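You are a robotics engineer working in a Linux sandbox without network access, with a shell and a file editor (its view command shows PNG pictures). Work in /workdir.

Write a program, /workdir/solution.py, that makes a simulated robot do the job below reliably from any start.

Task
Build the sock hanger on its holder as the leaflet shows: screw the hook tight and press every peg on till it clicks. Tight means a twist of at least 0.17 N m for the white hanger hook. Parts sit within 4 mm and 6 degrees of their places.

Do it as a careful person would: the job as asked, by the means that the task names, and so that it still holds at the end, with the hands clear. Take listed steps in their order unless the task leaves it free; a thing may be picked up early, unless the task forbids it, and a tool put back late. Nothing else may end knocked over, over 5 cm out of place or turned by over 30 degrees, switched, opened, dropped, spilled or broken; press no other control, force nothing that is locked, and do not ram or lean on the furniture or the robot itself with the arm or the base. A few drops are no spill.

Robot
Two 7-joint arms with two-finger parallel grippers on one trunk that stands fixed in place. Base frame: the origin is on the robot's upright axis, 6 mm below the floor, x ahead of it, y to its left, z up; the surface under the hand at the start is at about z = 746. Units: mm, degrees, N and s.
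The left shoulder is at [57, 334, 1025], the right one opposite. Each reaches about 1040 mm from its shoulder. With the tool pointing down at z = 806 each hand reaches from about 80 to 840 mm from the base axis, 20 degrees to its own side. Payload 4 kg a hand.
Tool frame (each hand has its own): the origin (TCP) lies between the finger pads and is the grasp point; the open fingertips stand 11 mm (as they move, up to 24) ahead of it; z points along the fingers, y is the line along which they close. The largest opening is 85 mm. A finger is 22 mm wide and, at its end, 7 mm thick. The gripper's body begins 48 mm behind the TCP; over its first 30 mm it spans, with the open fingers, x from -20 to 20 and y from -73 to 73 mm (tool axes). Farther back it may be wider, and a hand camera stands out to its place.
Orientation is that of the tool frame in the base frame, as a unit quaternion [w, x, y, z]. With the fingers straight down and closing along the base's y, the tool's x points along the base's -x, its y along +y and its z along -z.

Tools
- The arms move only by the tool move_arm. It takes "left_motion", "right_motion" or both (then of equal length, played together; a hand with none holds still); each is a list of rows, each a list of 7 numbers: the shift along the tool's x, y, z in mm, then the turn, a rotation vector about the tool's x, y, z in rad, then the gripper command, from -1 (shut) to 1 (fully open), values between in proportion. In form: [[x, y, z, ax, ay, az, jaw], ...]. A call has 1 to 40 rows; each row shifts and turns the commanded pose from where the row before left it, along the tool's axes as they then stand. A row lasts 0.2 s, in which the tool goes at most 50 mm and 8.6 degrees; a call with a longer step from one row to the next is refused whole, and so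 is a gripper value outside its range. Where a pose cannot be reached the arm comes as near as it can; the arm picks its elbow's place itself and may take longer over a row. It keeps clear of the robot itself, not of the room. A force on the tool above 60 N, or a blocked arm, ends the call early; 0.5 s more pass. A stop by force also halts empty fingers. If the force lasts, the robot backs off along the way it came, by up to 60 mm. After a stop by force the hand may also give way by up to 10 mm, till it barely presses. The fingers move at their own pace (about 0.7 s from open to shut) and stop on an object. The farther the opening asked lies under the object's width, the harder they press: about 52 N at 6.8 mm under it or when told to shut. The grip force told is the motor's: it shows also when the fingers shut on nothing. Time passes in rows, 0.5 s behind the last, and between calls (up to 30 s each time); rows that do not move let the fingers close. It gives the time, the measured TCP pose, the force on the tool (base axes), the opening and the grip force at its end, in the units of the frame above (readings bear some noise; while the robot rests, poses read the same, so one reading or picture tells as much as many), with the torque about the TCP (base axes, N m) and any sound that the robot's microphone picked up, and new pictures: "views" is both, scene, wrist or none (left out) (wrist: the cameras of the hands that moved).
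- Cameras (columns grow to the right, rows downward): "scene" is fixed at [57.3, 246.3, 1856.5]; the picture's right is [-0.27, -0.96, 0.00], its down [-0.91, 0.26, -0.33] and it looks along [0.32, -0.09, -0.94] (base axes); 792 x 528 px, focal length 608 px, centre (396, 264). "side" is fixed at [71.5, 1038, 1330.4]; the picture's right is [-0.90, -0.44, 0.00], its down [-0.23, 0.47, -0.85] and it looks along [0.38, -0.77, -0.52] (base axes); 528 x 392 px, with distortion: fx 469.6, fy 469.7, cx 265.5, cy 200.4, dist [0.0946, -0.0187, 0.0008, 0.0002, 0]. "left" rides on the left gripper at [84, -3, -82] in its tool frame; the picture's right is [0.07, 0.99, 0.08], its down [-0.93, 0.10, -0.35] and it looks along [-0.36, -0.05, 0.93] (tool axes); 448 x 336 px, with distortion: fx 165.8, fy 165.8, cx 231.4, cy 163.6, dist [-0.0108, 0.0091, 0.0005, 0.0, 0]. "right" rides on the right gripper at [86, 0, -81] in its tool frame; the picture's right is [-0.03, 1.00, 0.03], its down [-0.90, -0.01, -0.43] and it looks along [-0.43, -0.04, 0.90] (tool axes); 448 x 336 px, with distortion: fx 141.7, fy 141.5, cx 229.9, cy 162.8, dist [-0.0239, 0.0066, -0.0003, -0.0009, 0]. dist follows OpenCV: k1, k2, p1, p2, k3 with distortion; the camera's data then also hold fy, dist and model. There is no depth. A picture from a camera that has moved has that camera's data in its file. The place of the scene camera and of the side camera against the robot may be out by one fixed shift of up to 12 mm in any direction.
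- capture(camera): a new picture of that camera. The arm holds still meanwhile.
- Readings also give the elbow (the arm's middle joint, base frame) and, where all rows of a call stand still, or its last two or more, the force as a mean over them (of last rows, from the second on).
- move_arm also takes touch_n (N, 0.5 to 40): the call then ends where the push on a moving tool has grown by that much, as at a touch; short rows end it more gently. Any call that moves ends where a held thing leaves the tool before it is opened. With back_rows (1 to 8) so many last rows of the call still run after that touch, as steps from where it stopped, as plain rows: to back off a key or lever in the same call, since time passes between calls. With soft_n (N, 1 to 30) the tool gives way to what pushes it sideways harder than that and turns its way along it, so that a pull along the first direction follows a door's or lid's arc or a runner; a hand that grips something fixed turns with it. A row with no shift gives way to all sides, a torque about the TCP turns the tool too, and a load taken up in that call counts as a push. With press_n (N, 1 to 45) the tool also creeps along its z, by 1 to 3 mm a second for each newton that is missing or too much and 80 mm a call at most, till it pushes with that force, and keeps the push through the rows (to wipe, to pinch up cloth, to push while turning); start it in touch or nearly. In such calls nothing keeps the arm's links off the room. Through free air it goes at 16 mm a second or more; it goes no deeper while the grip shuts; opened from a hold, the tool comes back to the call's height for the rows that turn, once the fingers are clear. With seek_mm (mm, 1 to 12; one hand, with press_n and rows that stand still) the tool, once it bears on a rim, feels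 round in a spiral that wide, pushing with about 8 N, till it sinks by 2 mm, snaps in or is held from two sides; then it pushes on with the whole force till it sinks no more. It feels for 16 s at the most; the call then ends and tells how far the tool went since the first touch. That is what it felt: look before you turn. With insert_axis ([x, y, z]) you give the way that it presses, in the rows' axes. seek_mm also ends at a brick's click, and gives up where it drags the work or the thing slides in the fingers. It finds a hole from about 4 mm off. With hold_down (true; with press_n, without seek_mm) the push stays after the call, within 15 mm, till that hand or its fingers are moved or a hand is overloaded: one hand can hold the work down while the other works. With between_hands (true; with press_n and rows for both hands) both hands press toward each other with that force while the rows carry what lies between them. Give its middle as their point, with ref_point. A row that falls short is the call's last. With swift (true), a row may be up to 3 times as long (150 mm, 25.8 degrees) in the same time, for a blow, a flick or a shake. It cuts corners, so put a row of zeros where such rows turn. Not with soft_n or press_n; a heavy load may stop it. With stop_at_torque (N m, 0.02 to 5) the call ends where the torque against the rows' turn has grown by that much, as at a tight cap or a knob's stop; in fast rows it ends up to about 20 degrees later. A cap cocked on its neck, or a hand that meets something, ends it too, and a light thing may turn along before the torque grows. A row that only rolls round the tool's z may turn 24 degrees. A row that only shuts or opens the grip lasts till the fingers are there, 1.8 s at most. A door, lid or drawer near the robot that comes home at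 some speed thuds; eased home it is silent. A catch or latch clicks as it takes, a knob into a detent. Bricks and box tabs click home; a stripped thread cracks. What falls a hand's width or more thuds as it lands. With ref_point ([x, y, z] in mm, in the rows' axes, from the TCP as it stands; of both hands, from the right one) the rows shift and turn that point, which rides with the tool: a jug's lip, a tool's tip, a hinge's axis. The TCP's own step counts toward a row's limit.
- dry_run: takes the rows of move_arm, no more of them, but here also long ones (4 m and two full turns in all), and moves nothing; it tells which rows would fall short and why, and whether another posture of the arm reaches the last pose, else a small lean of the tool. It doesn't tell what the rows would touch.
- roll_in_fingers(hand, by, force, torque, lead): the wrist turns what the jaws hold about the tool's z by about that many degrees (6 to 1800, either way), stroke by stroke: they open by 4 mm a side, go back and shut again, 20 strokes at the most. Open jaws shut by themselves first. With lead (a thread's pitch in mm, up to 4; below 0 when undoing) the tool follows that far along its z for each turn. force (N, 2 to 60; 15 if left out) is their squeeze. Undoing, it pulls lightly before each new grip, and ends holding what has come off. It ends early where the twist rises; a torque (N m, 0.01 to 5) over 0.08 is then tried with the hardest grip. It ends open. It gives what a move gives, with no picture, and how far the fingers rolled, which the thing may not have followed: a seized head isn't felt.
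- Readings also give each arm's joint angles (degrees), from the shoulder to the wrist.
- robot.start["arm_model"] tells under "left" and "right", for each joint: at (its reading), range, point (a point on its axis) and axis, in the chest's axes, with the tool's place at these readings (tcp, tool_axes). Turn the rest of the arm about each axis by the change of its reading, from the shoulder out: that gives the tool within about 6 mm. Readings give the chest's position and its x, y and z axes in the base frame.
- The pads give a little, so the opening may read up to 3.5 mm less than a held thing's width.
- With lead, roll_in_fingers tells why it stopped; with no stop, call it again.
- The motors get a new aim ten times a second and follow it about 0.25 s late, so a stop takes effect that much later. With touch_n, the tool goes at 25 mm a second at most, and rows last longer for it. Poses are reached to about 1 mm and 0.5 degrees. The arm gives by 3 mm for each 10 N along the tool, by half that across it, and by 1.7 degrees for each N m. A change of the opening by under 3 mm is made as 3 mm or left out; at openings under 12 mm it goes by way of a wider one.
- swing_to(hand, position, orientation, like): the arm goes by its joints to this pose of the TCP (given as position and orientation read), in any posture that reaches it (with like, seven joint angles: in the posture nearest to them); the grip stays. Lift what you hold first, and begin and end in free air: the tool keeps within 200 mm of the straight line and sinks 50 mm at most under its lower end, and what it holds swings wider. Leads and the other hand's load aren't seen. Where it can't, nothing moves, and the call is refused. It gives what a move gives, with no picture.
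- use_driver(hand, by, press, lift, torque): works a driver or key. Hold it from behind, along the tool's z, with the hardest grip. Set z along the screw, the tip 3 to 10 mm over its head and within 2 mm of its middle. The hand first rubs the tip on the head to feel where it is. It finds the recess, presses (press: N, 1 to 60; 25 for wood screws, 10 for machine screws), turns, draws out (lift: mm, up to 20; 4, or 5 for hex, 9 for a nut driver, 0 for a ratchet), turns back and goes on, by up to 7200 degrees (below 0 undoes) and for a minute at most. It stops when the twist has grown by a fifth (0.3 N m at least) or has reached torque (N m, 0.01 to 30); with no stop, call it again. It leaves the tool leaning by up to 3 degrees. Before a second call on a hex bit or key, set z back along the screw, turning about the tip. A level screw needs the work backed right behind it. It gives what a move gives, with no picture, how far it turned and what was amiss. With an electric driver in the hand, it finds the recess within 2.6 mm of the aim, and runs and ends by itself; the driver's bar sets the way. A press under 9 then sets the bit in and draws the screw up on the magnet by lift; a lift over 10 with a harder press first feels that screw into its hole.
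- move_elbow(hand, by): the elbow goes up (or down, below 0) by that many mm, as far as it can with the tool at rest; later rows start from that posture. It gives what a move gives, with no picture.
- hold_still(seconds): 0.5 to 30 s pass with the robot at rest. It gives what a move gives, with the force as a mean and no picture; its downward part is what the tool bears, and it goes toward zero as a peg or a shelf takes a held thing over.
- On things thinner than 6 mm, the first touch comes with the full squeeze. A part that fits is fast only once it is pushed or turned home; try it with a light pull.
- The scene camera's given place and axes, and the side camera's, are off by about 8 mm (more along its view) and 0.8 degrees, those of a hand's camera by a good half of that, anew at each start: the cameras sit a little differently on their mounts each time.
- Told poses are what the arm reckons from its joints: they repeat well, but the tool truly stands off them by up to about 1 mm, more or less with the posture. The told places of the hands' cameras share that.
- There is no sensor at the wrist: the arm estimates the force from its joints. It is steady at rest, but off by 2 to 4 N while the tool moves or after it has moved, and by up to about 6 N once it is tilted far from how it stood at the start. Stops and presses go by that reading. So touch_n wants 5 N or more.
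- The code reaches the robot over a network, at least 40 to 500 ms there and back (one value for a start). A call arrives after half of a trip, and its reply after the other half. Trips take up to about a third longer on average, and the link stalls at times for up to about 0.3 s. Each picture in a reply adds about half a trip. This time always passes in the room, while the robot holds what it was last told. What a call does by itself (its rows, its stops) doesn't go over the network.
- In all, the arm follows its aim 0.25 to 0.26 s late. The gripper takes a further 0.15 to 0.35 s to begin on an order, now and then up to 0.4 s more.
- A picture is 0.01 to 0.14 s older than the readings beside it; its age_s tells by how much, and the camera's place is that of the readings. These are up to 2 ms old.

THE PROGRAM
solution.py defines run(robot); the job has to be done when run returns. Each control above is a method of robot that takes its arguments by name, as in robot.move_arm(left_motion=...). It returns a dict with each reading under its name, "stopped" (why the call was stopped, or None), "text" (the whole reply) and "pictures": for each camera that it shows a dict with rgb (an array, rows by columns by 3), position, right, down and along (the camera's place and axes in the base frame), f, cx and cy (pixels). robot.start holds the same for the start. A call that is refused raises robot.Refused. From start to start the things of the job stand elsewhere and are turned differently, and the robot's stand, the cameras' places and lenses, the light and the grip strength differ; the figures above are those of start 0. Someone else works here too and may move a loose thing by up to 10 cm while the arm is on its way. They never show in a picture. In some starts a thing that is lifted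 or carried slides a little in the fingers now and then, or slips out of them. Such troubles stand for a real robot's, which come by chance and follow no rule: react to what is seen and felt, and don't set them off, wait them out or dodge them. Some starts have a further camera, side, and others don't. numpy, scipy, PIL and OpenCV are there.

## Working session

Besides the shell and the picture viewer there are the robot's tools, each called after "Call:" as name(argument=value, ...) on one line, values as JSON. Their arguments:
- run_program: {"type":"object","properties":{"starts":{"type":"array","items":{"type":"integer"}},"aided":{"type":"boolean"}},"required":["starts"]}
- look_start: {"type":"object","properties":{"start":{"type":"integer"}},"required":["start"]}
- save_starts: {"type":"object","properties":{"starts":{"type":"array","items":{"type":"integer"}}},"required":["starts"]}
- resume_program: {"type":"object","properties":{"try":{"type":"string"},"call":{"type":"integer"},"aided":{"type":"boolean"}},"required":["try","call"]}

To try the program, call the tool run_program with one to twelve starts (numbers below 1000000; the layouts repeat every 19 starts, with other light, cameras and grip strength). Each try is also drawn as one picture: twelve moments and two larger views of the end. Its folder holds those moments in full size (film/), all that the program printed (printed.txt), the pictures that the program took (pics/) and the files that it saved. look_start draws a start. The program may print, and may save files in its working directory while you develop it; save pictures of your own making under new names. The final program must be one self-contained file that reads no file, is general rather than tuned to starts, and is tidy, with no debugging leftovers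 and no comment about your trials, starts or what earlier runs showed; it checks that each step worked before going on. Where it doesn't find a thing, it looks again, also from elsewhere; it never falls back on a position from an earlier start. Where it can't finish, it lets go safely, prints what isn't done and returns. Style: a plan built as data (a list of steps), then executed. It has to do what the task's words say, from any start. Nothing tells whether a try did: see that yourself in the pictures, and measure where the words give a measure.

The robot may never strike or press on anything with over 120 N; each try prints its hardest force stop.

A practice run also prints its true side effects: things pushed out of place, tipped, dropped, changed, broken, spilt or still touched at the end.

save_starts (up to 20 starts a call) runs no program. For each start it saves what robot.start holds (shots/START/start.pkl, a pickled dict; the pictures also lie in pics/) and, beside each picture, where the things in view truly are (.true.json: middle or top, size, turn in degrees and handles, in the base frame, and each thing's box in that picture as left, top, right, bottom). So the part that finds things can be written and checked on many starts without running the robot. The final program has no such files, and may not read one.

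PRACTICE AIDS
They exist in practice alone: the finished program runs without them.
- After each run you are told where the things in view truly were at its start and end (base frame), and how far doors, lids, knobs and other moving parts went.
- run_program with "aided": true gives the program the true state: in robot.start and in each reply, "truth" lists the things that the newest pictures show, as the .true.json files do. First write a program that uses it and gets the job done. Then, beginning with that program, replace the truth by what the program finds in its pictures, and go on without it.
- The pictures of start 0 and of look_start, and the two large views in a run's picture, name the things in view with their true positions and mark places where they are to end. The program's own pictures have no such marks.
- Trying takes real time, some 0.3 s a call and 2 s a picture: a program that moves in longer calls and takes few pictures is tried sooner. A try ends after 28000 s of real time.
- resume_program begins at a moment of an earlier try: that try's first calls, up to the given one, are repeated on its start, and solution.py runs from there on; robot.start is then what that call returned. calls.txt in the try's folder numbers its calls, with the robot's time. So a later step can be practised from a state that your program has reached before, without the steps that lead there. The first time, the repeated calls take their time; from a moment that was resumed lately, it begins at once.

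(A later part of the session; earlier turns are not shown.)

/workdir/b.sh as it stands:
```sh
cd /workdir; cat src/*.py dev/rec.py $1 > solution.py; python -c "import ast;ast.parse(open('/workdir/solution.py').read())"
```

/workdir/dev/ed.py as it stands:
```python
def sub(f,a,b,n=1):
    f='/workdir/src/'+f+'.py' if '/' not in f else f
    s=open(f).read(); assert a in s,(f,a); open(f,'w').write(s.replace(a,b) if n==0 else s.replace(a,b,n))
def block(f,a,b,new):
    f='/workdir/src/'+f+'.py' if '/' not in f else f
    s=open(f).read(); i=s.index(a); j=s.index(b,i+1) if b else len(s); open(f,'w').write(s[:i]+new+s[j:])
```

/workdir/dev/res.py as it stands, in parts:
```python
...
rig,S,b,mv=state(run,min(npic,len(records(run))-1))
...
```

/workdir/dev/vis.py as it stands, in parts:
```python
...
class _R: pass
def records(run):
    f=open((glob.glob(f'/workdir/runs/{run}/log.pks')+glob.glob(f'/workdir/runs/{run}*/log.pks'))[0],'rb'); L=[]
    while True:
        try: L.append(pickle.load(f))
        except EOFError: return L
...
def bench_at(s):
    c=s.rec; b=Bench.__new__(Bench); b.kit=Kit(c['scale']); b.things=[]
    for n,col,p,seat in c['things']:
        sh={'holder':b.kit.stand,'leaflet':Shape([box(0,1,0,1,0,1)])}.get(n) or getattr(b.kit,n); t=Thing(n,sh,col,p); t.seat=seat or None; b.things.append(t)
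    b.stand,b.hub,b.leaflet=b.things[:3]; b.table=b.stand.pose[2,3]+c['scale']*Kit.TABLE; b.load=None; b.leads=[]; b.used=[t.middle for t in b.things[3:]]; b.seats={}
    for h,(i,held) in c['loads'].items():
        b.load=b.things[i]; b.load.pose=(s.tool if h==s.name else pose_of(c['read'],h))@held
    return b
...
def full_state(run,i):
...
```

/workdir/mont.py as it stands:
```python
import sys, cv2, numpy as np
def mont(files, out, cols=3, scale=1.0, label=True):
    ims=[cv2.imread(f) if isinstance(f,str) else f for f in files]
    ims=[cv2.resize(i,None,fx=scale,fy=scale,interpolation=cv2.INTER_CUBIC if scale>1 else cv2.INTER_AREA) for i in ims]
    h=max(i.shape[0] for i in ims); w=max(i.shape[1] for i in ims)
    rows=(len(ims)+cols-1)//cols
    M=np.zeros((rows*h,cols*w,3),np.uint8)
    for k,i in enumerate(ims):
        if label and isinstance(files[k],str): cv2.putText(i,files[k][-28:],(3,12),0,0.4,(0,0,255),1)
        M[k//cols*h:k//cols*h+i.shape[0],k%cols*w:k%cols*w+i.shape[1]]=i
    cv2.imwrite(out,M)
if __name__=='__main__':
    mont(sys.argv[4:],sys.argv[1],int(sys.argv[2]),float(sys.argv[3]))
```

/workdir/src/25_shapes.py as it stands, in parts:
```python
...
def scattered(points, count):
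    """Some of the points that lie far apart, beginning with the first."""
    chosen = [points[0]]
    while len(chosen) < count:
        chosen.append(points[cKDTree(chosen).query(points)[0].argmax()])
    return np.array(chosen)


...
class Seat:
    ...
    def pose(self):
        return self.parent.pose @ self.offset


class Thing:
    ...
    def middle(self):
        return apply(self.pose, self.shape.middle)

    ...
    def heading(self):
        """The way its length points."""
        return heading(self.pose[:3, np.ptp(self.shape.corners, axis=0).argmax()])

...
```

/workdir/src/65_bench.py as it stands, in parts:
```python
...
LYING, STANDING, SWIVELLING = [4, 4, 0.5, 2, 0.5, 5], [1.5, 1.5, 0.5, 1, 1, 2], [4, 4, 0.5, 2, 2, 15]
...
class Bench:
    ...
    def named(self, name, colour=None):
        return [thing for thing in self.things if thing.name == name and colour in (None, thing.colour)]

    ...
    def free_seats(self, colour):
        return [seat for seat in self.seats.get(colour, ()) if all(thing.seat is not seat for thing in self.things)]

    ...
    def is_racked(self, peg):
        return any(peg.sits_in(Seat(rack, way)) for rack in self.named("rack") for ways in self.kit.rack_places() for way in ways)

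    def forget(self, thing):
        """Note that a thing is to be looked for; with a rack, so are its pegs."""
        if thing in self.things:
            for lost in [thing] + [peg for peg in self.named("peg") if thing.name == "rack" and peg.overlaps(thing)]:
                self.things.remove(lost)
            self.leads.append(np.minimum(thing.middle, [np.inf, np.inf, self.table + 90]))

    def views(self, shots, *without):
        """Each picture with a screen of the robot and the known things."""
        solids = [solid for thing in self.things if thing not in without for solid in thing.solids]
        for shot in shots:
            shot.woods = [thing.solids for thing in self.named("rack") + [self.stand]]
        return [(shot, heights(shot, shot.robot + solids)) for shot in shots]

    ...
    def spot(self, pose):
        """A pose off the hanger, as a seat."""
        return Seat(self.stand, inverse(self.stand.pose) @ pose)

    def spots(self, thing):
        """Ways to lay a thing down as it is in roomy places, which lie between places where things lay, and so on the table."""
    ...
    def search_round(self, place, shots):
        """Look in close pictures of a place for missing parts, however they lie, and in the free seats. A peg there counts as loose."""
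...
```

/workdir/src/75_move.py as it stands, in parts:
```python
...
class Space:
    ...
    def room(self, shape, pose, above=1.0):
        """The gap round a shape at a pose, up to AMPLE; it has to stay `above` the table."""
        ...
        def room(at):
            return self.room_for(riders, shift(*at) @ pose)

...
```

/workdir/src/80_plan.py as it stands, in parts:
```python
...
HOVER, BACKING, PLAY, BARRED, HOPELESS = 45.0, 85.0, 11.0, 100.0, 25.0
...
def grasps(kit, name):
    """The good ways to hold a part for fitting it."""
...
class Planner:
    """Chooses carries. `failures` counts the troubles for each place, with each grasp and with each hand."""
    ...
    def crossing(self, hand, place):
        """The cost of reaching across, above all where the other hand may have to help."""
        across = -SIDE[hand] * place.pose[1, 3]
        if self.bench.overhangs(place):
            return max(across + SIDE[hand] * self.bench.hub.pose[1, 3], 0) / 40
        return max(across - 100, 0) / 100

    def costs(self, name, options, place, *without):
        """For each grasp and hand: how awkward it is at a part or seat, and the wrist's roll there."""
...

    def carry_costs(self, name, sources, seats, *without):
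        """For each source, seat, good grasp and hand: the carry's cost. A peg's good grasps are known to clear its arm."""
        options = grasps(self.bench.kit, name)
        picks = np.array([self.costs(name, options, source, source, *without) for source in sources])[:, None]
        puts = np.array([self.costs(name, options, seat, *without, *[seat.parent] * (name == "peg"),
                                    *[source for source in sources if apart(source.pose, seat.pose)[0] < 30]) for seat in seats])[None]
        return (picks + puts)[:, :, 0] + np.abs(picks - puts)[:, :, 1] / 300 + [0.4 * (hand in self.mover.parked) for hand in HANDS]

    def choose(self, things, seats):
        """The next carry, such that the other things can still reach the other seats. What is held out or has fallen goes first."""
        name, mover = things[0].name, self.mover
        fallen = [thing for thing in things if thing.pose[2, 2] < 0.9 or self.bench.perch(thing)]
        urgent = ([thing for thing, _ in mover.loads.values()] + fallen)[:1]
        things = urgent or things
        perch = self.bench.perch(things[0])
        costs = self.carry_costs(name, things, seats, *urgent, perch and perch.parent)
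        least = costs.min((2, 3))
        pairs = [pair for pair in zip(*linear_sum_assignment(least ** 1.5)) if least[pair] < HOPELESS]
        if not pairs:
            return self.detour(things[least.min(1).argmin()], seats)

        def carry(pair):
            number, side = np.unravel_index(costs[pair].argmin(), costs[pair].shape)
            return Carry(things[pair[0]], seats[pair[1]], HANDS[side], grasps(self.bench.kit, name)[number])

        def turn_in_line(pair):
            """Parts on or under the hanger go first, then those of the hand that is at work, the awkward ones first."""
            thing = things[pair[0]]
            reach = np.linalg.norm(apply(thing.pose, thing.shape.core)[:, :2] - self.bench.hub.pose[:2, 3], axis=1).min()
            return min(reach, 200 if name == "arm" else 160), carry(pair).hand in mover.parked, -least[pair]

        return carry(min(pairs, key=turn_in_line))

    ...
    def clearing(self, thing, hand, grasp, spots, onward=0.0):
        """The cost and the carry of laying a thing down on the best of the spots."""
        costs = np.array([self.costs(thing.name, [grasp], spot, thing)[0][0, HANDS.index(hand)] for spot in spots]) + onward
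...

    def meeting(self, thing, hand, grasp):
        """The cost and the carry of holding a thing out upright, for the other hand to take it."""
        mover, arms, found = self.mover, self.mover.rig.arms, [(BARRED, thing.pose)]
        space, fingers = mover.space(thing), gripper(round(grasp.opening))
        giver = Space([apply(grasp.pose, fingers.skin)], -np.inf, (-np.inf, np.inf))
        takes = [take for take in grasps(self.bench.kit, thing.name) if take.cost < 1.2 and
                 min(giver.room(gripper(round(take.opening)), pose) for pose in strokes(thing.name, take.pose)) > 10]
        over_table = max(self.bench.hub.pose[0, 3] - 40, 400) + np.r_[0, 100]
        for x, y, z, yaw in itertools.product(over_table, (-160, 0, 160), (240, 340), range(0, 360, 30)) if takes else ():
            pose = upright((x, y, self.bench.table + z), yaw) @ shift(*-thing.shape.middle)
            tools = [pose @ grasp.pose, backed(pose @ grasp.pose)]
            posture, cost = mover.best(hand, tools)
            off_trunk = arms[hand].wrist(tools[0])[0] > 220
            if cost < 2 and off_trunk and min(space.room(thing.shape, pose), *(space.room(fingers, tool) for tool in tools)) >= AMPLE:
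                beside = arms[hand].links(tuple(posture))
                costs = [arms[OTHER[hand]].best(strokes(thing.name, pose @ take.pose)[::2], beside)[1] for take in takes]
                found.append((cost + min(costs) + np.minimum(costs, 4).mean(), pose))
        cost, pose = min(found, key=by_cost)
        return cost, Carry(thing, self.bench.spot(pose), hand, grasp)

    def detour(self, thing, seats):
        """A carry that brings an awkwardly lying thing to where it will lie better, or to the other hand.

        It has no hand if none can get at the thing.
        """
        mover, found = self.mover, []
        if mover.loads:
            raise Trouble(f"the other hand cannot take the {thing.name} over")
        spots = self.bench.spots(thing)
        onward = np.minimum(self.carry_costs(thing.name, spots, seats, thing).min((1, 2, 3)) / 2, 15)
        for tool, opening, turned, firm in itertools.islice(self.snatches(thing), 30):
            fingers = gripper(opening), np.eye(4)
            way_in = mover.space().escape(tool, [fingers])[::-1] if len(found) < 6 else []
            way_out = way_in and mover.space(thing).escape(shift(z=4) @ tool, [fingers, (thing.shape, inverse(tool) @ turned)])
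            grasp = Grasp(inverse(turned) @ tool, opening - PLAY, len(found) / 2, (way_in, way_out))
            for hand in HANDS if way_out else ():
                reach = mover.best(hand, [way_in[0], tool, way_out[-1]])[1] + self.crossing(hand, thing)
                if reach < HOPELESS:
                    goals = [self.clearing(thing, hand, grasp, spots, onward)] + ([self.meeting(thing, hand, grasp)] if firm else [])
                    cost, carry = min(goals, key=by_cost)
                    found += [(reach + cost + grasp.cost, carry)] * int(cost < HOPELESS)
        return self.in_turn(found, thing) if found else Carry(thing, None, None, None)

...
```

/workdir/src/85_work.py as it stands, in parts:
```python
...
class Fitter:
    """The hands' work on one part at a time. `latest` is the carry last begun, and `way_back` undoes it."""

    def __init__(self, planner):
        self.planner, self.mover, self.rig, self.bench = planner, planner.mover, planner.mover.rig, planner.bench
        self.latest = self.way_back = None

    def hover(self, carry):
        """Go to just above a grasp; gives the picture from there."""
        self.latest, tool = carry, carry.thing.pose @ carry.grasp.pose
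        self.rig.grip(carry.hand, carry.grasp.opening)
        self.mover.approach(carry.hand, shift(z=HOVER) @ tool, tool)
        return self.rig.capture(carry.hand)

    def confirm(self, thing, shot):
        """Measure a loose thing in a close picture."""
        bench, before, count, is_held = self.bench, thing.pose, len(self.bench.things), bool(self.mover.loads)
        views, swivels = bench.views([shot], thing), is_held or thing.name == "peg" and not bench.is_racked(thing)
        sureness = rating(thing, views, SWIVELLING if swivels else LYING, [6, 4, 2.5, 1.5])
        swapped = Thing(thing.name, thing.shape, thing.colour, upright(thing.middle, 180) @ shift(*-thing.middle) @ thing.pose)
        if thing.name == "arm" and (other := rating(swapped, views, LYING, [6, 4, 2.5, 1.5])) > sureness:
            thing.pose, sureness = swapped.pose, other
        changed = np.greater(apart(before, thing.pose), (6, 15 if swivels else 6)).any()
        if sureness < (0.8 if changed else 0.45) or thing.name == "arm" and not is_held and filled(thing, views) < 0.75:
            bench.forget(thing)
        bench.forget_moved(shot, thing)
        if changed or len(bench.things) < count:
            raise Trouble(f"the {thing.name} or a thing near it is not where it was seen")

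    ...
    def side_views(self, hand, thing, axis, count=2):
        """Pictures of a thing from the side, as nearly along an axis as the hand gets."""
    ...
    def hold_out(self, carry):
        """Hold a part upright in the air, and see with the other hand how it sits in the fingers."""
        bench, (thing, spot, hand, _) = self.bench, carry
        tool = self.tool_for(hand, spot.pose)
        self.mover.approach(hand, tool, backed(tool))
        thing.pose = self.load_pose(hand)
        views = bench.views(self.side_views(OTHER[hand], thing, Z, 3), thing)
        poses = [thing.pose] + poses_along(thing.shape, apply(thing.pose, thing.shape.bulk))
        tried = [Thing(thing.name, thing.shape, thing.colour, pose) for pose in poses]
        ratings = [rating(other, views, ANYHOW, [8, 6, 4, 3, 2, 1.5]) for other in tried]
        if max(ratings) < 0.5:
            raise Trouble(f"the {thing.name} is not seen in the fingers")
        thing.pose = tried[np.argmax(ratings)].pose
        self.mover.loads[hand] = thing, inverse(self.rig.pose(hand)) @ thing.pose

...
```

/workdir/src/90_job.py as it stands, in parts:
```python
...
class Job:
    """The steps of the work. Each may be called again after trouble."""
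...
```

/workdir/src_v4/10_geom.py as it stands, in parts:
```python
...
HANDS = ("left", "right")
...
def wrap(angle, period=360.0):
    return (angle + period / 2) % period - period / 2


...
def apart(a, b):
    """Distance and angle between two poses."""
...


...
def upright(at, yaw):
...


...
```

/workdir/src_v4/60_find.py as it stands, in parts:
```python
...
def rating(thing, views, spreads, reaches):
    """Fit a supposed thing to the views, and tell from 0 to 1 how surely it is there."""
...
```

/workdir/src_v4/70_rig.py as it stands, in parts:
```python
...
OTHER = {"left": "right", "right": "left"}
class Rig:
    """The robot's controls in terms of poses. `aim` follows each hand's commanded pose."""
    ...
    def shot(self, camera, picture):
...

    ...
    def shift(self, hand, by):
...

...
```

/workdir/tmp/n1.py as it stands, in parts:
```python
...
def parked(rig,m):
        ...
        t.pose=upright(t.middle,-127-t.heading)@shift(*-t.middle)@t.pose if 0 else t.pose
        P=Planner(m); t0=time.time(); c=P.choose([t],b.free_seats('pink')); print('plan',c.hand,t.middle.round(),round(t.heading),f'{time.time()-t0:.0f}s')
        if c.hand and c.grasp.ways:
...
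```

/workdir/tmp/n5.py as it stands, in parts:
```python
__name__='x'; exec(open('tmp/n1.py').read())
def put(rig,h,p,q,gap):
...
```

```bash
cd /workdir && cat dev/res.py; cat > tmp/n7.py <<'E'
exec(open('dev/vis.py').read())
for d in sorted(glob.glob('runs/'+sys.argv[1])):
    run=d.split('/')[1]; L=records(run)
    idx=[i for i,c in enumerate(L) if c['tag']=='hover' and c.get('loads') and c['hand'] not in c['loads'] and L[i-1]['tag']=='look' and L[i-1].get('loads') and not c['things'][list(c['loads'].values())[0][0]][3]]
    if not idx: continue
    r=_R(); r.start=L[0]['read']; rig=Rig(r)
    def mk(c):
        rig.now=c['read']; rig.fix[c['hand']]=c['fix']; s=rig.shot(c['hand'],c); s.rec=c; return s
    for c in L[:30]: mk(c)
    for i in idx:
        s=mk(L[i]); sides=[mk(c) for c in L[i-3:i] if c['tag']=='look' and c.get('loads')]; b=bench_at(s); t=b.load; p0=t.pose
        if t.name!='peg' or t.middle[2]<b.table+180: continue
        tr=[x for x in s.rec['truth'] if 'peg' in x['name']]
        if not tr: continue
        tr=min(tr,key=lambda x:np.linalg.norm(x['centre']-t.middle))
        if np.linalg.norm(tr['centre']-t.middle)>15: continue
        def e(): return f"{wrap(tr['yaw']-heading(t.pose[:3,0])):5.1f} d{np.linalg.norm(tr['centre']-t.middle):.1f}"
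        o=f'{run} {i} n{len(sides)} side {e()}'
        q=rating(t,b.views([s],t),SWIVELLING,[6,4,2.5,1.5]); o+=f' | hover {e()} {q:.2f}'; t.pose=p0
        q=rating(t,b.views([s]+sides,t),SWIVELLING,[6,4,2.5,1.5]); o+=f' | joint {e()} {q:.2f}'; p1=t.pose
        q=rating(t,b.views([s],t),STANDING,[2.5,1.5]); o+=f' | then {e()} {q:.2f}'
        print(o,flush=True)
E
export OMP_NUM_THREADS=1; (python tmp/n7.py '038*' > tmp/o1.txt 2>&1 &); python tmp/n7.py '042*' > tmp/o2.txt 2>&1; sleep 20; cat tmp/o1.txt tmp/o2.txt
```

```text
# res.py run 'step text' [extra.py] : builds solution.py that resumes at the beginning of that step; prints the call number
exec(open('/workdir/dev/vis.py').read())
import re,base64,os
run,what=sys.argv[1:3]; txt=open(f'/workdir/runs/{run}/out.txt').read(); head=txt[:txt.index('STEP '+what)]
npic=len(re.findall(r'^  pic ',head,re.M)); t=int(re.findall(r'^  (?:\d+-)?(\d+) ',head,re.M)[-1])
calls=[l.split() for l in open(f'/workdir/runs/{run}/calls.txt')]
n=[int(c[0]) for c in calls if c[3]!='capture' and abs(float(c[1])-t)<=.51][0]
m=re.search(r'call (\d+)',txt[len(head):].split('\n')[0])
if m: n=int(m[1])
elif n<len(calls) and calls[n][3]=='capture': n+=1
rig,S,b,mv=state(run,min(npic,len(records(run))-1))
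st=dict(scale=b.kit.scale,things=[(t.name,t.colour,t.pose,bool(t.seat)) for t in b.things],leaf=b.leaflet.shape.solids,face=b.face,fix=rig.fix,mounts={h:[rig.mount(h)] for h in HANDS},
  colours=peg_colours([s for s in S if s.tag=='look' and 'things' not in s.rec],b.face),used=[t.middle for t in bench_at([s for s in S if 'things' in s.rec][0]).things[3:]])
stub=f'''
import base64
ST=pickle.loads(base64.b64decode({base64.b64encode(pickle.dumps(st))!r}))
def init2(self,robot):
    init_(self,robot); rig=self.rig; rig.fix=ST['fix']; rig.mounts=ST['mounts']; self.colours=ST['colours']
    rig.opening={{h:rig.gap(h) for h in HANDS}}
    globals()['find_leaflet']=lambda *a:(Thing('leaflet',Shape(ST['leaf'],1,10),'white',ST['things'][2][2]),ST['face'])
    b=self.bench=Bench(ST['things'][0][2],ST['scale'],[]); b.used=ST['used']
    for kind in ('rack','arm','hook','peg'):
        if kind=='peg' and all(a.seat for a in b.named('arm')):
            for pin,c in enumerate(self.colours): b.seats[c]=[Seat(a,b.kit.peg_seat(pin)) for a in b.named('arm')]
        for n,c,p,s in ST['things'][3:]:
            if n==kind:
                t=Thing(n,getattr(b.kit,n),c,p); b.things.append(t)
                if s: t.seat=min(b.free_seats(c),key=lambda s:sum(apart(s.pose,p))); t.seat.clicked=n=='peg'
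    m=self.mover=Mover(rig,b); self.planner=Planner(m); self.fitter=Fitter(self.planner)
    m.parked={{h for h in HANDS if apart(rig.pose(h),m.parking[h][0])[0]<30}}
Job.__init__=init2
PLAN=PLAN[[s.what for s in PLAN].index({what!r}):]
'''
open('/workdir/tmp/stub.py','w').write(stub+(open(sys.argv[3]).read() if len(sys.argv)>3 else ''))
os.system('sh /workdir/b.sh tmp/stub.py'); print('call',n,calls[n-1])
038_start132 111 n3 side  -2.3 d1.0 | hover   3.7 d1.0 0.95 | joint   0.5 d0.9 0.91 | then   1.0 d0.9 0.96
038_start132 118 n3 side  -4.8 d1.1 | hover   1.8 d1.4 0.89 | joint  -0.7 d1.1 0.91 | then  -0.1 d1.4 0.92
038_start132 126 n3 side  -3.9 d0.9 | hover  -0.1 d0.5 0.93 | joint  -1.9 d0.5 0.88 | then  -1.7 d0.6 0.93
038_start134 85 n3 side  -2.5 d1.0 | hover  -0.8 d1.4 0.75 | joint   1.0 d1.1 0.82 | then   0.9 d1.4 0.77
038_start134 123 n3 side   0.1 d1.3 | hover  -0.2 d1.9 0.90 | joint   0.2 d1.4 0.90 | then   0.0 d1.8 0.92
038_start134 148 n3 side   5.0 d1.9 | hover   1.7 d1.4 0.92 | joint   1.5 d1.8 0.94 | then   1.5 d1.6 0.92
038_start136 165 n3 side  -6.1 d1.0 | hover   0.1 d2.2 0.93 | joint  -0.5 d0.9 0.86 | then  -0.2 d1.4 0.94
038_start136 186 n3 side  -0.5 d0.5 | hover   0.9 d0.5 0.95 | joint  -0.3 d0.3 0.88 | then  -0.1 d0.3 0.95
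038_start137 64 n3 side  -0.7 d1.2 | hover  -1.2 d1.1 0.71 | joint  -1.3 d1.2 0.81 | then  -1.2 d1.1 0.76
038_start137 86 n3 side  -2.4 d0.8 | hover   1.3 d1.1 0.95 | joint  -1.7 d1.0 0.79 | then  -1.9 d0.9 0.90
038_start137 106 n3 side  -1.0 d1.1 | hover   0.5 d1.5 0.77 | joint  -0.3 d1.2 0.83 | then  -0.3 d1.4 0.75
038_start138 71 n3 side  -3.3 d1.8 | hover   0.7 d2.7 0.96 | joint  -0.8 d1.9 0.90 | then  -0.3 d2.1 0.97
038_start138 100 n3 side   2.2 d0.9 | hover   1.8 d1.0 0.92 | joint  -0.4 d1.0 0.91 | then  -0.2 d1.1 0.92
038_start139 117 n3 side   2.6 d1.0 | hover   0.4 d0.7 0.92 | joint   0.1 d0.8 0.89 | then   0.1 d0.7 0.92
038_start139 129 n3 side  -0.6 d0.6 | hover  -0.2 d0.6 0.97 | joint  -0.3 d0.7 0.95 | then  -0.2 d0.6 0.96
038_start139 144 n3 side  -2.2 d2.4 | hover   0.5 d1.5 0.93 | joint   1.6 d1.7 0.78 | then   1.8 d1.3 0.96
038_start139 190 n3 side  -3.2 d1.5 | hover   1.0 d2.2 0.83 | joint   0.5 d1.9 0.87 | then   0.7 d2.2 0.86
038_start141 94 n3 side  -1.6 d1.0 | hover   1.2 d0.9 0.92 | joint  -1.6 d0.5 0.75 | then  -1.5 d0.4 0.87
038_start141 118 n3 side  -1.3 d0.9 | hover   0.6 d0.9 0.94 | joint   0.3 d0.9 0.95 | then   0.3 d0.9 0.90
038_start142 142 n3 side   1.2 d1.6 | hover  -0.0 d1.3 0.94 | joint   0.4 d1.4 0.88 | then   0.2 d1.2 0.95
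042_start161 130 n3 side  -2.0 d2.5 | hover   2.1 d3.1 0.92 | joint   1.8 d2.5 0.82 | then   1.9 d2.7 0.93
042_start169 104 n3 side  -0.4 d0.4 | hover  -6.0 d2.4 0.58 | joint   0.3 d0.7 0.80 | then   0.4 d1.6 0.61
042_start170 100 n3 side   0.6 d1.1 | hover  -1.1 d1.0 0.95 | joint  -0.7 d0.8 0.94 | then  -0.7 d0.8 0.94
042_start172 95 n3 side  -3.3 d0.6 | hover   1.0 d1.1 0.96 | joint  -0.3 d0.4 0.92 | then   0.2 d0.7 0.95
042_start173 93 n3 side   3.5 d1.2 | hover   0.7 d1.5 0.83 | joint   0.2 d1.1 0.86 | then   0.3 d1.4 0.85
```

```bash
cd /workdir && cat > tmp/e1.py <<'E'
import sys; sys.path.insert(0,'dev')
from ed import *
sub('85_work','''    """The hands' work on one part at a time. `latest` is the carry last begun, and `way_back` undoes it."""
''','''    """The hands' work on one part at a time.

    `latest` is the carry last begun, and `way_back` undoes it. `sides` are the pictures of a part that is being held out.
    """
''')
sub('85_work','''        self.latest = self.way_back = None
''','''        self.latest, self.way_back, self.sides = None, None, []
''')
sub('85_work','''        views, swivels = bench.views([shot], thing), is_held or thing.name == "peg" and not bench.is_racked(thing)
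''','''        views = bench.views([shot] + (self.sides if is_held else []), thing)
        swivels = is_held or thing.name == "peg" and not bench.is_racked(thing)
''')
sub('85_work','''        views = bench.views(self.side_views(OTHER[hand], thing, Z, 3), thing)
''','''        self.sides = self.side_views(OTHER[hand], thing, Z, 3)
        views = bench.views(self.sides, thing)
''')
block('80_plan','    def carry_costs','    def choose','''    def put_costs(self, name, sources, seats, *without):
        """For each seat: the costs and rolls of the good grasps. Those of a peg are known to clear its arm."""
        return np.array([self.costs(name, grasps(self.bench.kit, name), seat, *without, *[seat.parent] * (name == "peg"),
                                    *[source for source in sources if apart(source.pose, seat.pose)[0] < 30]) for seat in seats])

    def carry_costs(self, name, sources, seats, *without):
        """For each source, seat, good grasp and hand: the carry's cost."""
        picks = np.array([self.costs(name, grasps(self.bench.kit, name), source, source, *without) for source in sources])[:, None]
        puts = self.put_costs(name, sources, seats, *without)[None]
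        return (picks + puts)[:, :, 0] + np.abs(picks - puts)[:, :, 1] / 300 + [0.4 * (hand in self.mover.parked) for hand in HANDS]

''')
sub('80_plan','''    def meeting(self, thing, hand, grasp):
        """The cost and the carry of holding a thing out upright, for the other hand to take it."""''','''    def meeting(self, thing, hand, grasp, puts):
        """The cost and the carry of holding a thing out upright for the other hand; `puts` are the costs of fitting it then."""''')
sub('80_plan','''        takes = [take for take in grasps(self.bench.kit, thing.name) if take.cost < 1.2 and
                 min(giver''','''        takes = [take for take, put in zip(grasps(self.bench.kit, thing.name), puts[:, HANDS.index(OTHER[hand])])
                 if take.cost < 1.2 and put < HOPELESS / 2
                 and min(giver''')
sub('80_plan','''        for tool, opening, turned, firm in itertools.islice''','''        puts = self.put_costs(thing.name, [], seats, thing)[:, 0].min(0)
        for tool, opening, turned, firm in itertools.islice''')
sub('80_plan','''                    goals = [self.clearing(thing, hand, grasp, spots, onward)] + ([self.meeting(thing, hand, grasp)] if firm else [])
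                    cost, carry = min(goals, key=by_cost)
''','''                    meetings = [self.meeting(thing, hand, grasp, puts)] if firm else []
                    cost, carry = min([self.clearing(thing, hand, grasp, spots, onward)] + meetings, key=by_cost)
''')
E
python tmp/e1.py; cat > tmp/n8.py <<'E'
__name__='x'; exec(open('tmp/n1.py').read())
for run,i,col in [('042_start172',133,'pink'),('042_start169',100,'yellow')]:
    rig,S,b,m=full_state(run,i); b.search_round(np.array({133:[526.5,337.2,762.9],100:[569.4,262.8,837.1]}[i]),S[i-3:i+1]); t=b.things[-1]; parked(rig,m)
    P=Planner(m); t0=time.time(); print(P.put_costs('peg',[],b.free_seats(col),t)[:,0].min((0,1))); c=P.choose([t],b.free_seats(col)); print(run,t.middle.round(),c.hand,c.seat.pose[:3,3].round(),c.seat.parent.name,f'{time.time()-t0:.0f}s')
    if c.seat.pose[2,3]<900: t.pose=c.seat.pose; c=P.choose([t],b.free_seats(col)); print('  then',c.hand,c.seat.parent.name)
E
OMP_NUM_THREADS=1 python tmp/n8.py; sed -n 305,319p runs/040_start159/calls.txt | tr '\n' ';'; grep -n "STEP press on inner peg 1" -A3 runs/042_start159/out.txt | cut -c1-150
```

```text
[ 1.61 28.7 ]
042_start172 [526. 336. 759.] left [491. 312. 767.] holder 8s
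  then left holder
[0.   1.79]
042_start169 [561. 320. 754.] left [ 517. -163. 1031.] holder 21s
305 890.3 s capture;306 893.7 s move_arm;307 895.4 s move_arm;308 900.4 s move_arm;309 901.7 s move_arm;310 906.3 s swing_to;311 908.5 s move_arm;312 909.3 s move_arm;313 912.5 s move_arm;314 914.5 s move_arm;315 916.0 s move_arm;316 920.8 s swing_to;317 930.3 s swing_to;318 930.6 s capture;319 934.5 s swing_to;390:STEP press on inner peg 1 0 cpu 60 call 293
391- > choose right at [364.7, -275.7, 786.0] to [334.3, -14.4, 856.5] arm tilt 0 w 19
392-  834 move r [ 402   32 1034] err [0.1, 0.0, -0.1] 0.1 F[0.0, -0.6, -0.5] Tz -0.01 gap 30.0 
393-  834-838 swing r [ 366 -276  883] by 51 dq 2 err 0.7 gap 30.0 [10, 15, 0, 125, 0, 40, -102] 
```

```bash
cd /workdir && cat > tmp/n8.py <<'E'
__name__='x'; exec(open('tmp/n1.py').read())
_m=Planner.meeting; _c=Planner.clearing
def mm(s,t,h,g,p): r=_m(s,t,h,g,p); print('   meet',h,round(r[0],1),g.pose[:3,2],end=';'); return r
def cc(s,t,h,g,*a): r=_c(s,t,h,g,*a); print('   clear',h,round(r[0],1)); return r
Planner.meeting=mm; Planner.clearing=cc
run,i,col='042_start172',133,'pink'
rig,S,b,m=full_state(run,i); b.search_round(np.array([526.5,337.2,762.9]),S[i-3:i+1]); t=b.things[-1]; parked(rig,m)
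P=Planner(m); pc=P.put_costs('peg',[],b.free_seats(col),t)[:,0].min(0); print([(k,round(g.cost,1),round(g.width),p.round(1).tolist()) for k,(g,p) in enumerate(zip(grasps(b.kit,'peg'),pc)) if p.min()<35])
for k in range(3):
    c=P.choose([t],b.free_seats(col)); print(t.middle.round(),round(t.heading),c.hand,c.seat.pose[:3,3].round(),c.seat.parent.name)
    if c.seat.pose[2,3]>900 or c.seat.parent.name=='arm': break
    t.pose=c.seat.pose
E
OMP_NUM_THREADS=1 python tmp/n8.py
```

```text
[(1, 0.1, 19, [28.4, 28.7]), (2, 0.4, 19, [32.2, 32.2]), (13, 1.9, 12, [1.9, 101.9]), (14, 2.5, 12, [2.5, 102.5]), (19, 1.9, 12, [2.7, 102.7]), (20, 2.5, 12, [2.5, 102.5]), (27, 0.6, 19, [32.2, 34.3]), (28, 1.2, 19, [31.1, 31.7]), (31, 1.6, 12, [1.6, 101.6]), (32, 1.9, 12, [1.9, 101.9]), (33, 2.2, 12, [2.4, 102.4]), (37, 1.6, 12, [2.4, 102.4]), (38, 1.9, 12, [1.9, 101.9]), (39, 2.2, 12, [2.4, 102.4])]
   meet left 100.0 [ 0.99  0.   -0.13];   clear left 15.0
   meet left 100.0 [ 0.99  0.   -0.13];   clear left 15.5
   meet left 100.0 [0.98 0.   0.22];   clear left 16.1
   meet left 100.0 [ 0.89  0.   -0.46];   clear left 16.6
   meet left 100.0 [0.88 0.   0.48];   clear left 17.2
   meet left 100.0 [ 0.73  0.   -0.69];   clear left 17.7
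[526. 336. 759.] 162 left [491. 312. 767.] holder
   meet left 100.0 [ 0.99  0.   -0.13];   clear left 15.0
   meet left 100.0 [ 0.99  0.   -0.13];   clear left 15.5
   meet left 100.0 [0.98 0.   0.22];   clear left 16.1
   meet left 100.0 [ 0.89  0.   -0.46];   clear left 16.6
   meet left 100.0 [0.88 0.   0.48];   clear left 17.2
   meet left 100.0 [ 0.73  0.   -0.69];   clear left 17.7
   meet right 100.0 [ 0.73  0.   -0.69];   clear right 19.6
[526. 336. 761.] -153 left [491. 312. 767.] holder
   meet left 100.0 [ 0.99  0.   -0.13];   clear left 15.0
   meet left 100.0 [ 0.99  0.   -0.13];   clear left 15.5
   meet left 100.0 [0.98 0.   0.22];   clear left 16.1
   meet left 100.0 [ 0.89  0.   -0.46];   clear left 16.6
   meet left 100.0 [0.88 0.   0.48];   clear left 17.2
   meet left 100.0 [ 0.73  0.   -0.69];   clear left 17.7
   meet right 100.0 [ 0.73  0.   -0.69];   clear right 19.6
[526. 336. 761.] -153 left [518. 294. 767.] holder
```

```bash
cd /workdir && cat > tmp/e1.py <<'E'
import sys; sys.path.insert(0,'dev')
from ed import *
sub('80_plan','''        takes = [take for take, put in zip(grasps(self.bench.kit, thing.name), puts[:, HANDS.index(OTHER[hand])])
                 if take.cost < 1.2 and put < HOPELESS / 2
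                 and min(giver''','''        useful = list(itertools.compress(grasps(self.bench.kit, thing.name), puts[:, HANDS.index(OTHER[hand])] < HOPELESS / 2))
        takes = [take for take in [take for take in useful if take.cost < 1.2] or useful
                 if min(giver''')
sub('80_plan','''        spots = self.bench.spots(thing)
        onward = np.minimum(self.carry_costs(thing.name, spots, seats, thing).min((1, 2, 3)) / 2, 15)
        puts = self.put_costs(thing.name, [], seats, thing)[:, 0].min(0)
''','''        spots, puts = self.bench.spots(thing), self.put_costs(thing.name, [], seats, thing)[:, 0].min(0)
        handed_over = [13 + self.crossing(HANDS[puts.min(0).argmax()], spot) for spot in spots]
        onward = np.minimum(self.carry_costs(thing.name, spots, seats, thing).min((1, 2, 3)) / 2, handed_over)
''')
E
python tmp/e1.py; OMP_NUM_THREADS=1 python tmp/n8.py | tail -n +2 | cut -c1-100 | awk '!/meet left 100/'; cat > tmp/x6.py <<'E'
_i3=Job.__init__
def init3(self,robot):
    _i3(self,robot); b=self.bench; t=min(b.named('peg','pink'),key=lambda t:np.linalg.norm(t.middle[:2]-[319,-172])); t.pose=shift(*(self.rig.pose('left')[:3,3]-t.middle))@t.pose; b.forget(t)
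Job.__init__=init3
PLAN=PLAN[:2]
E
OMP_NUM_THREADS=1 python dev/res.py 042_start159 'press on inner peg 1' tmp/x6.py
```

```text
[526. 336. 759.] 162 left [518. 294. 767.] holder
   meet right 100.0 [ 0.73  0.   -0.69];   clear right 19.6
[526. 336. 761.] -108 left [518. 294. 767.] holder
   meet right 100.0 [ 0.73  0.   -0.69];   clear right 19.6
[526. 336. 761.] -108 left [518. 294. 767.] holder
call 293 ['293', '828.0', 's', 'capture']
```

Call:
resume_program(try="040_start159", call=313, aided=true)

```text
start 159: the program ran to its end; ended at 1211 s after 87 calls; force stops 0; side effects: none; picture: runs/043_start159/film.png
truly, at the start (base frame, mm): teal hanger arm middle [312.0, 390.0, 750.0], turned -171.0 degrees; teal hanger arm middle [257.0, 66.0, 750.0], turned -128.0 degrees; teal hanger arm middle [306.0, 330.0, 750.0], turned -8.0 degrees; teal hanger arm middle [579.0, -57.0, 750.0], turned -62.0 degrees; teal hanger arm middle [544.0, 183.0, 750.0], turned 156.0 degrees; teal hanger arm middle [483.0, 387.0, 750.0], turned 111.0 degrees; white hanger hook middle [358.0, 223.0, 771.0], turned -14.0 degrees; pink sock peg middle [365.0, -275.0, 786.0], turned -94.0 degrees; pink sock peg middle [492.0, -243.0, 786.0], turned -105.0 degrees; pink sock peg middle [370.0, -174.0, 786.0], turned -94.0 degrees; pink sock peg middle [554.0, -207.0, 786.0], turned -105.0 degrees; pink sock peg middle [541.0, -256.0, 786.0], turned -102.0 degrees; pink sock peg middle [319.0, -172.0, 786.0], turned -94.0 degrees; yellow sock peg middle [367.0, -225.0, 786.0], turned -93.0 degrees; yellow sock peg middle [567.0, -158.0, 786.0], turned -103.0 degrees; yellow sock peg middle [317.0, -222.0, 786.0], turned -93.0 degrees
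truly, at the end (base frame, mm): teal hanger arm middle [346.0, 73.0, 840.0], turned 149.0 degrees; teal hanger arm middle [345.0, -10.0, 840.0], turned -151.0 degrees; teal hanger arm middle [414.0, -52.0, 840.0], turned -91.0 degrees; teal hanger arm middle [486.0, -13.0, 840.0], turned -32.0 degrees; teal hanger arm middle [417.0, 111.0, 840.0], turned 88.0 degrees; teal hanger arm middle [487.0, 69.0, 840.0], turned 28.0 degrees; white hanger hook middle [416.0, 30.0, 904.0], turned 140.0 degrees; pink sock peg middle [365.0, -275.0, 786.0], turned -95.0 degrees; pink sock peg middle [492.0, -243.0, 786.0], turned -105.0 degrees; pink sock peg middle [370.0, -174.0, 786.0], turned -95.0 degrees; pink sock peg middle [554.0, -207.0, 786.0], turned -105.0 degrees; pink sock peg middle [340.0, 83.0, 814.0], turned 150.0 degrees; pink sock peg middle [333.0, -11.0, 814.0], turned -152.0 degrees; yellow sock peg middle [368.0, -225.0, 786.0], turned -93.0 degrees; yellow sock peg middle [567.0, -158.0, 786.0], turned -103.0 degrees; yellow sock peg middle [317.0, -222.0, 786.0], turned -93.0 degrees
The hanger is built.
```

```bash
cd /workdir; grep "choose\|Could\|REFUSED\|check\|confirm" runs/043_start159/out.txt | cut -c1-140 | head -20; cat > tmp/e1.py <<'E'
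import sys; sys.path.insert(0,'dev')
from ed import *
block('65_bench','        best = [number for number in np.argsort(-worth)','    def overhangs','''        roomy = np.array([places[number] for number in np.argsort(-worth) if room[number] >= min(room.max(), 90)])
        chosen = [*scattered(roomy[:18], 3), *roomy[roomy[:, 1] * roomy[0, 1] < 0][:1]]
        rest = shift(*-thing.middle[:2], 2 - np.vstack(thing.solids)[:, 2].min()) @ thing.pose
        return [self.spot(upright([*place, self.table], yaw) @ rest) for place in chosen for yaw in range(0, 360, 45)]

''')
E
python tmp/e1.py; echo "print([s.pose[:2,3].round() for s in b.spots(t)[::8]])" >> tmp/n8.py; OMP_NUM_THREADS=1 python tmp/n8.py | tail -n +2 | cut -c1-140 | awk '!/meet left 100/'
```

```text
 > choose left at [333.6, -16.4, 761.6] to [499.9, 318.1, 759.1] holder tilt 20 w 17
 > choose left at [503.0, 276.7, 751.7] to [334.3, -14.4, 856.5] arm tilt 24 w 12
 > confirm true[-0.2, -0.7, 0.5] 1 t90 [-0.2, 0.2, 0.0, -0.1, 0.1, -0.6] q0.84
 > check true[0.2, 0.4, -0.3] -1 t0 [0.7, 0.0, 0.3] q0.98
 > choose right at [540.1, -255.4, 786.3] to [337.0, 76.2, 856.5] arm tilt 0 w 19
 > confirm true[-0.4, 0.9, -0.3] 1 t0 [-0.5, 0.7, 0.0, 0.3, -0.1, 1.4] q0.82
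 > check true[0.8, -1.0, -0.3] 1 t0 [0.7, -0.0, -0.1] q1.00
[526. 336. 759.] 162 left [518. 294. 767.] holder
   meet right 100.0 [ 0.73  0.   -0.69];   clear right 15.7
[526. 336. 761.] -108 left [518. 294. 767.] holder
   meet right 100.0 [ 0.73  0.   -0.69];   clear right 15.7
[526. 336. 761.] -108 left [518. 294. 767.] holder
[array([518., 294.]), array([561., 409.]), array([426., 309.]), array([ 640., -304.])]
```

```bash
cd /workdir && cat > tmp/e1.py <<'E'
import sys; sys.path.insert(0,'dev')
from ed import *
sub('80_plan','''        spots, puts = self.bench.spots(thing), self.put_costs(thing.name, [], seats, thing)[:, 0].min(0)
        handed_over = [13 + self.crossing(HANDS[puts.min(0).argmax()], spot) for spot in spots]
''','''        spots, fits = self.bench.spots(thing), self.put_costs(thing.name, [], seats, thing)[:, 0].min(0) < HOPELESS / 2
        useful = {hand: list(itertools.compress(grasps(self.bench.kit, thing.name), fit)) for hand, fit in zip(HANDS, fits.T)}
        handed_over = [14 + min([6] + [3 * self.crossing(hand, spot) for hand in HANDS if useful[OTHER[hand]]]) for spot in spots]
''')
sub('80_plan','self.meeting(thing, hand, grasp, puts)]','self.meeting(thing, hand, grasp, useful[OTHER[hand]])]')
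sub('80_plan','''grasp, puts):
        """The cost and the carry of holding a thing out upright for the other hand; `puts` are the costs of fitting it then."""''','''grasp, useful):
        """The cost and the carry of holding a thing out upright, for the other hand to take it by one of the useful grasps."""''')
sub('80_plan','''        useful = list(itertools.compress(grasps(self.bench.kit, thing.name), puts[:, HANDS.index(OTHER[hand])] < HOPELESS / 2))
''','')
E
python tmp/e1.py; OMP_NUM_THREADS=1 python tmp/n8.py | tail -n +2 | cut -c1-140 | awk '!/meet left 100/'; cat > chk.py <<'E'
import ast,re,collections
s=open('solution.py').read(); t=ast.parse(s)
names=collections.Counter(re.findall(r'[A-Za-z_]\w*',s))
defs=[n.name for n in ast.walk(t) if isinstance(n,(ast.FunctionDef,ast.ClassDef))]+[n.id for n in ast.walk(t) if isinstance(n,ast.Name) and isinstance(n.ctx,ast.Store)]+[n.attr for n in ast.walk(t) if isinstance(n,ast.Attribute) and isinstance(n.ctx,ast.Store)]
print([d for d in set(defs) if names[d]<2], max(map(len,s.split('\n'))), re.findall(r'open\(|pickle|truth',s))
E
cat src/*.py > solution.py; python chk.py; grep -n "choose" runs/042_start172/out.txt | grep -i "arm tilt" | cut -c1-120; grep -h "choose" runs/03[5-8]*/out.txt | grep " arm tilt" | awk '{print $NF}' | sort | uniq -c | tr '\n' ' '
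```

```text
[526. 336. 759.] 162 left [534. 378. 767.] holder
   meet right 1.6 [0.98 0.   0.22];   clear right 15.1
   meet right 1.3 [0.88 0.   0.48];   clear right 16.7
[526. 336. 761.] 72 right [ 573.  165. 1033.] holder
[array([534., 378.]), array([576., 493.]), array([442., 393.]), array([ 656., -220.])]
['run'] 138 []
545: > choose right at [533.2, -268.8, 796.5] to [693.8, -51.7, 868.0] arm tilt 12 w 12
637: > choose left at [574.9, 160.5, 989.9] to [614.2, -99.2, 868.0] arm tilt 12 w 19
694: > choose left at [793.6, 244.0, 796.4] to [532.4, 39.2, 868.0] arm tilt 24 w 12
748: > choose left at [561.4, 353.3, 759.0] to [612.7, 86.7, 868.0] arm tilt 48 w 19
778: > choose left at [755.8, 351.9, 796.4] to [532.4, 39.2, 868.0] arm tilt 24 w 19
822: > choose left at [743.2, 251.5, 796.3] to [533.5, -53.5, 868.0] arm tilt 0 w 19
865: > choose right at [535.8, -371.3, 796.6] to [693.8, -51.7, 868.0] arm tilt 12 w 12
1263: > choose left at [525.2, 335.4, 761.9] to [693.3, 40.9, 868.0] arm tilt 24 w 12
1318: > choose left at [800.3, 295.2, 796.4] to [614.3, 131.0, 868.0] arm tilt 12 w 12
1337: > choose left at [786.0, 303.5, 796.4] to [614.3, 131.0, 868.0] arm tilt 12 w 12
1397: > choose left at [796.2, 353.4, 796.1] to [493.4, 60.6, 868.0] arm tilt 24 w 12
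1427: > choose right at [427.8, -6.3, 761.9] to [496.0, -77.8, 868.0] arm tilt 24 w 12
1486: > choose left at [482.6, -270.3, 796.0] to [732.0, 63.5, 868.0] arm tilt 24 w 19
1560: > choose right at [484.8, -372.6, 796.0] to [493.4, 60.6, 868.0] arm tilt 0 w 19
1646: > choose right at [534.5, -320.2, 796.6] to [734.0, -72.9, 868.0] arm tilt 24 w 19
1714: > choose right at [483.4, -321.6, 795.9] to [616.4, -143.3, 868.0] arm tilt 0 w 19
      1 11      28 12       6 13      26 18     198 19     304 20      12 21 
```

```bash
cd /workdir && cat src/*.py > solution.py && cp solution.py final_044.py
```

```text
(no output)
```

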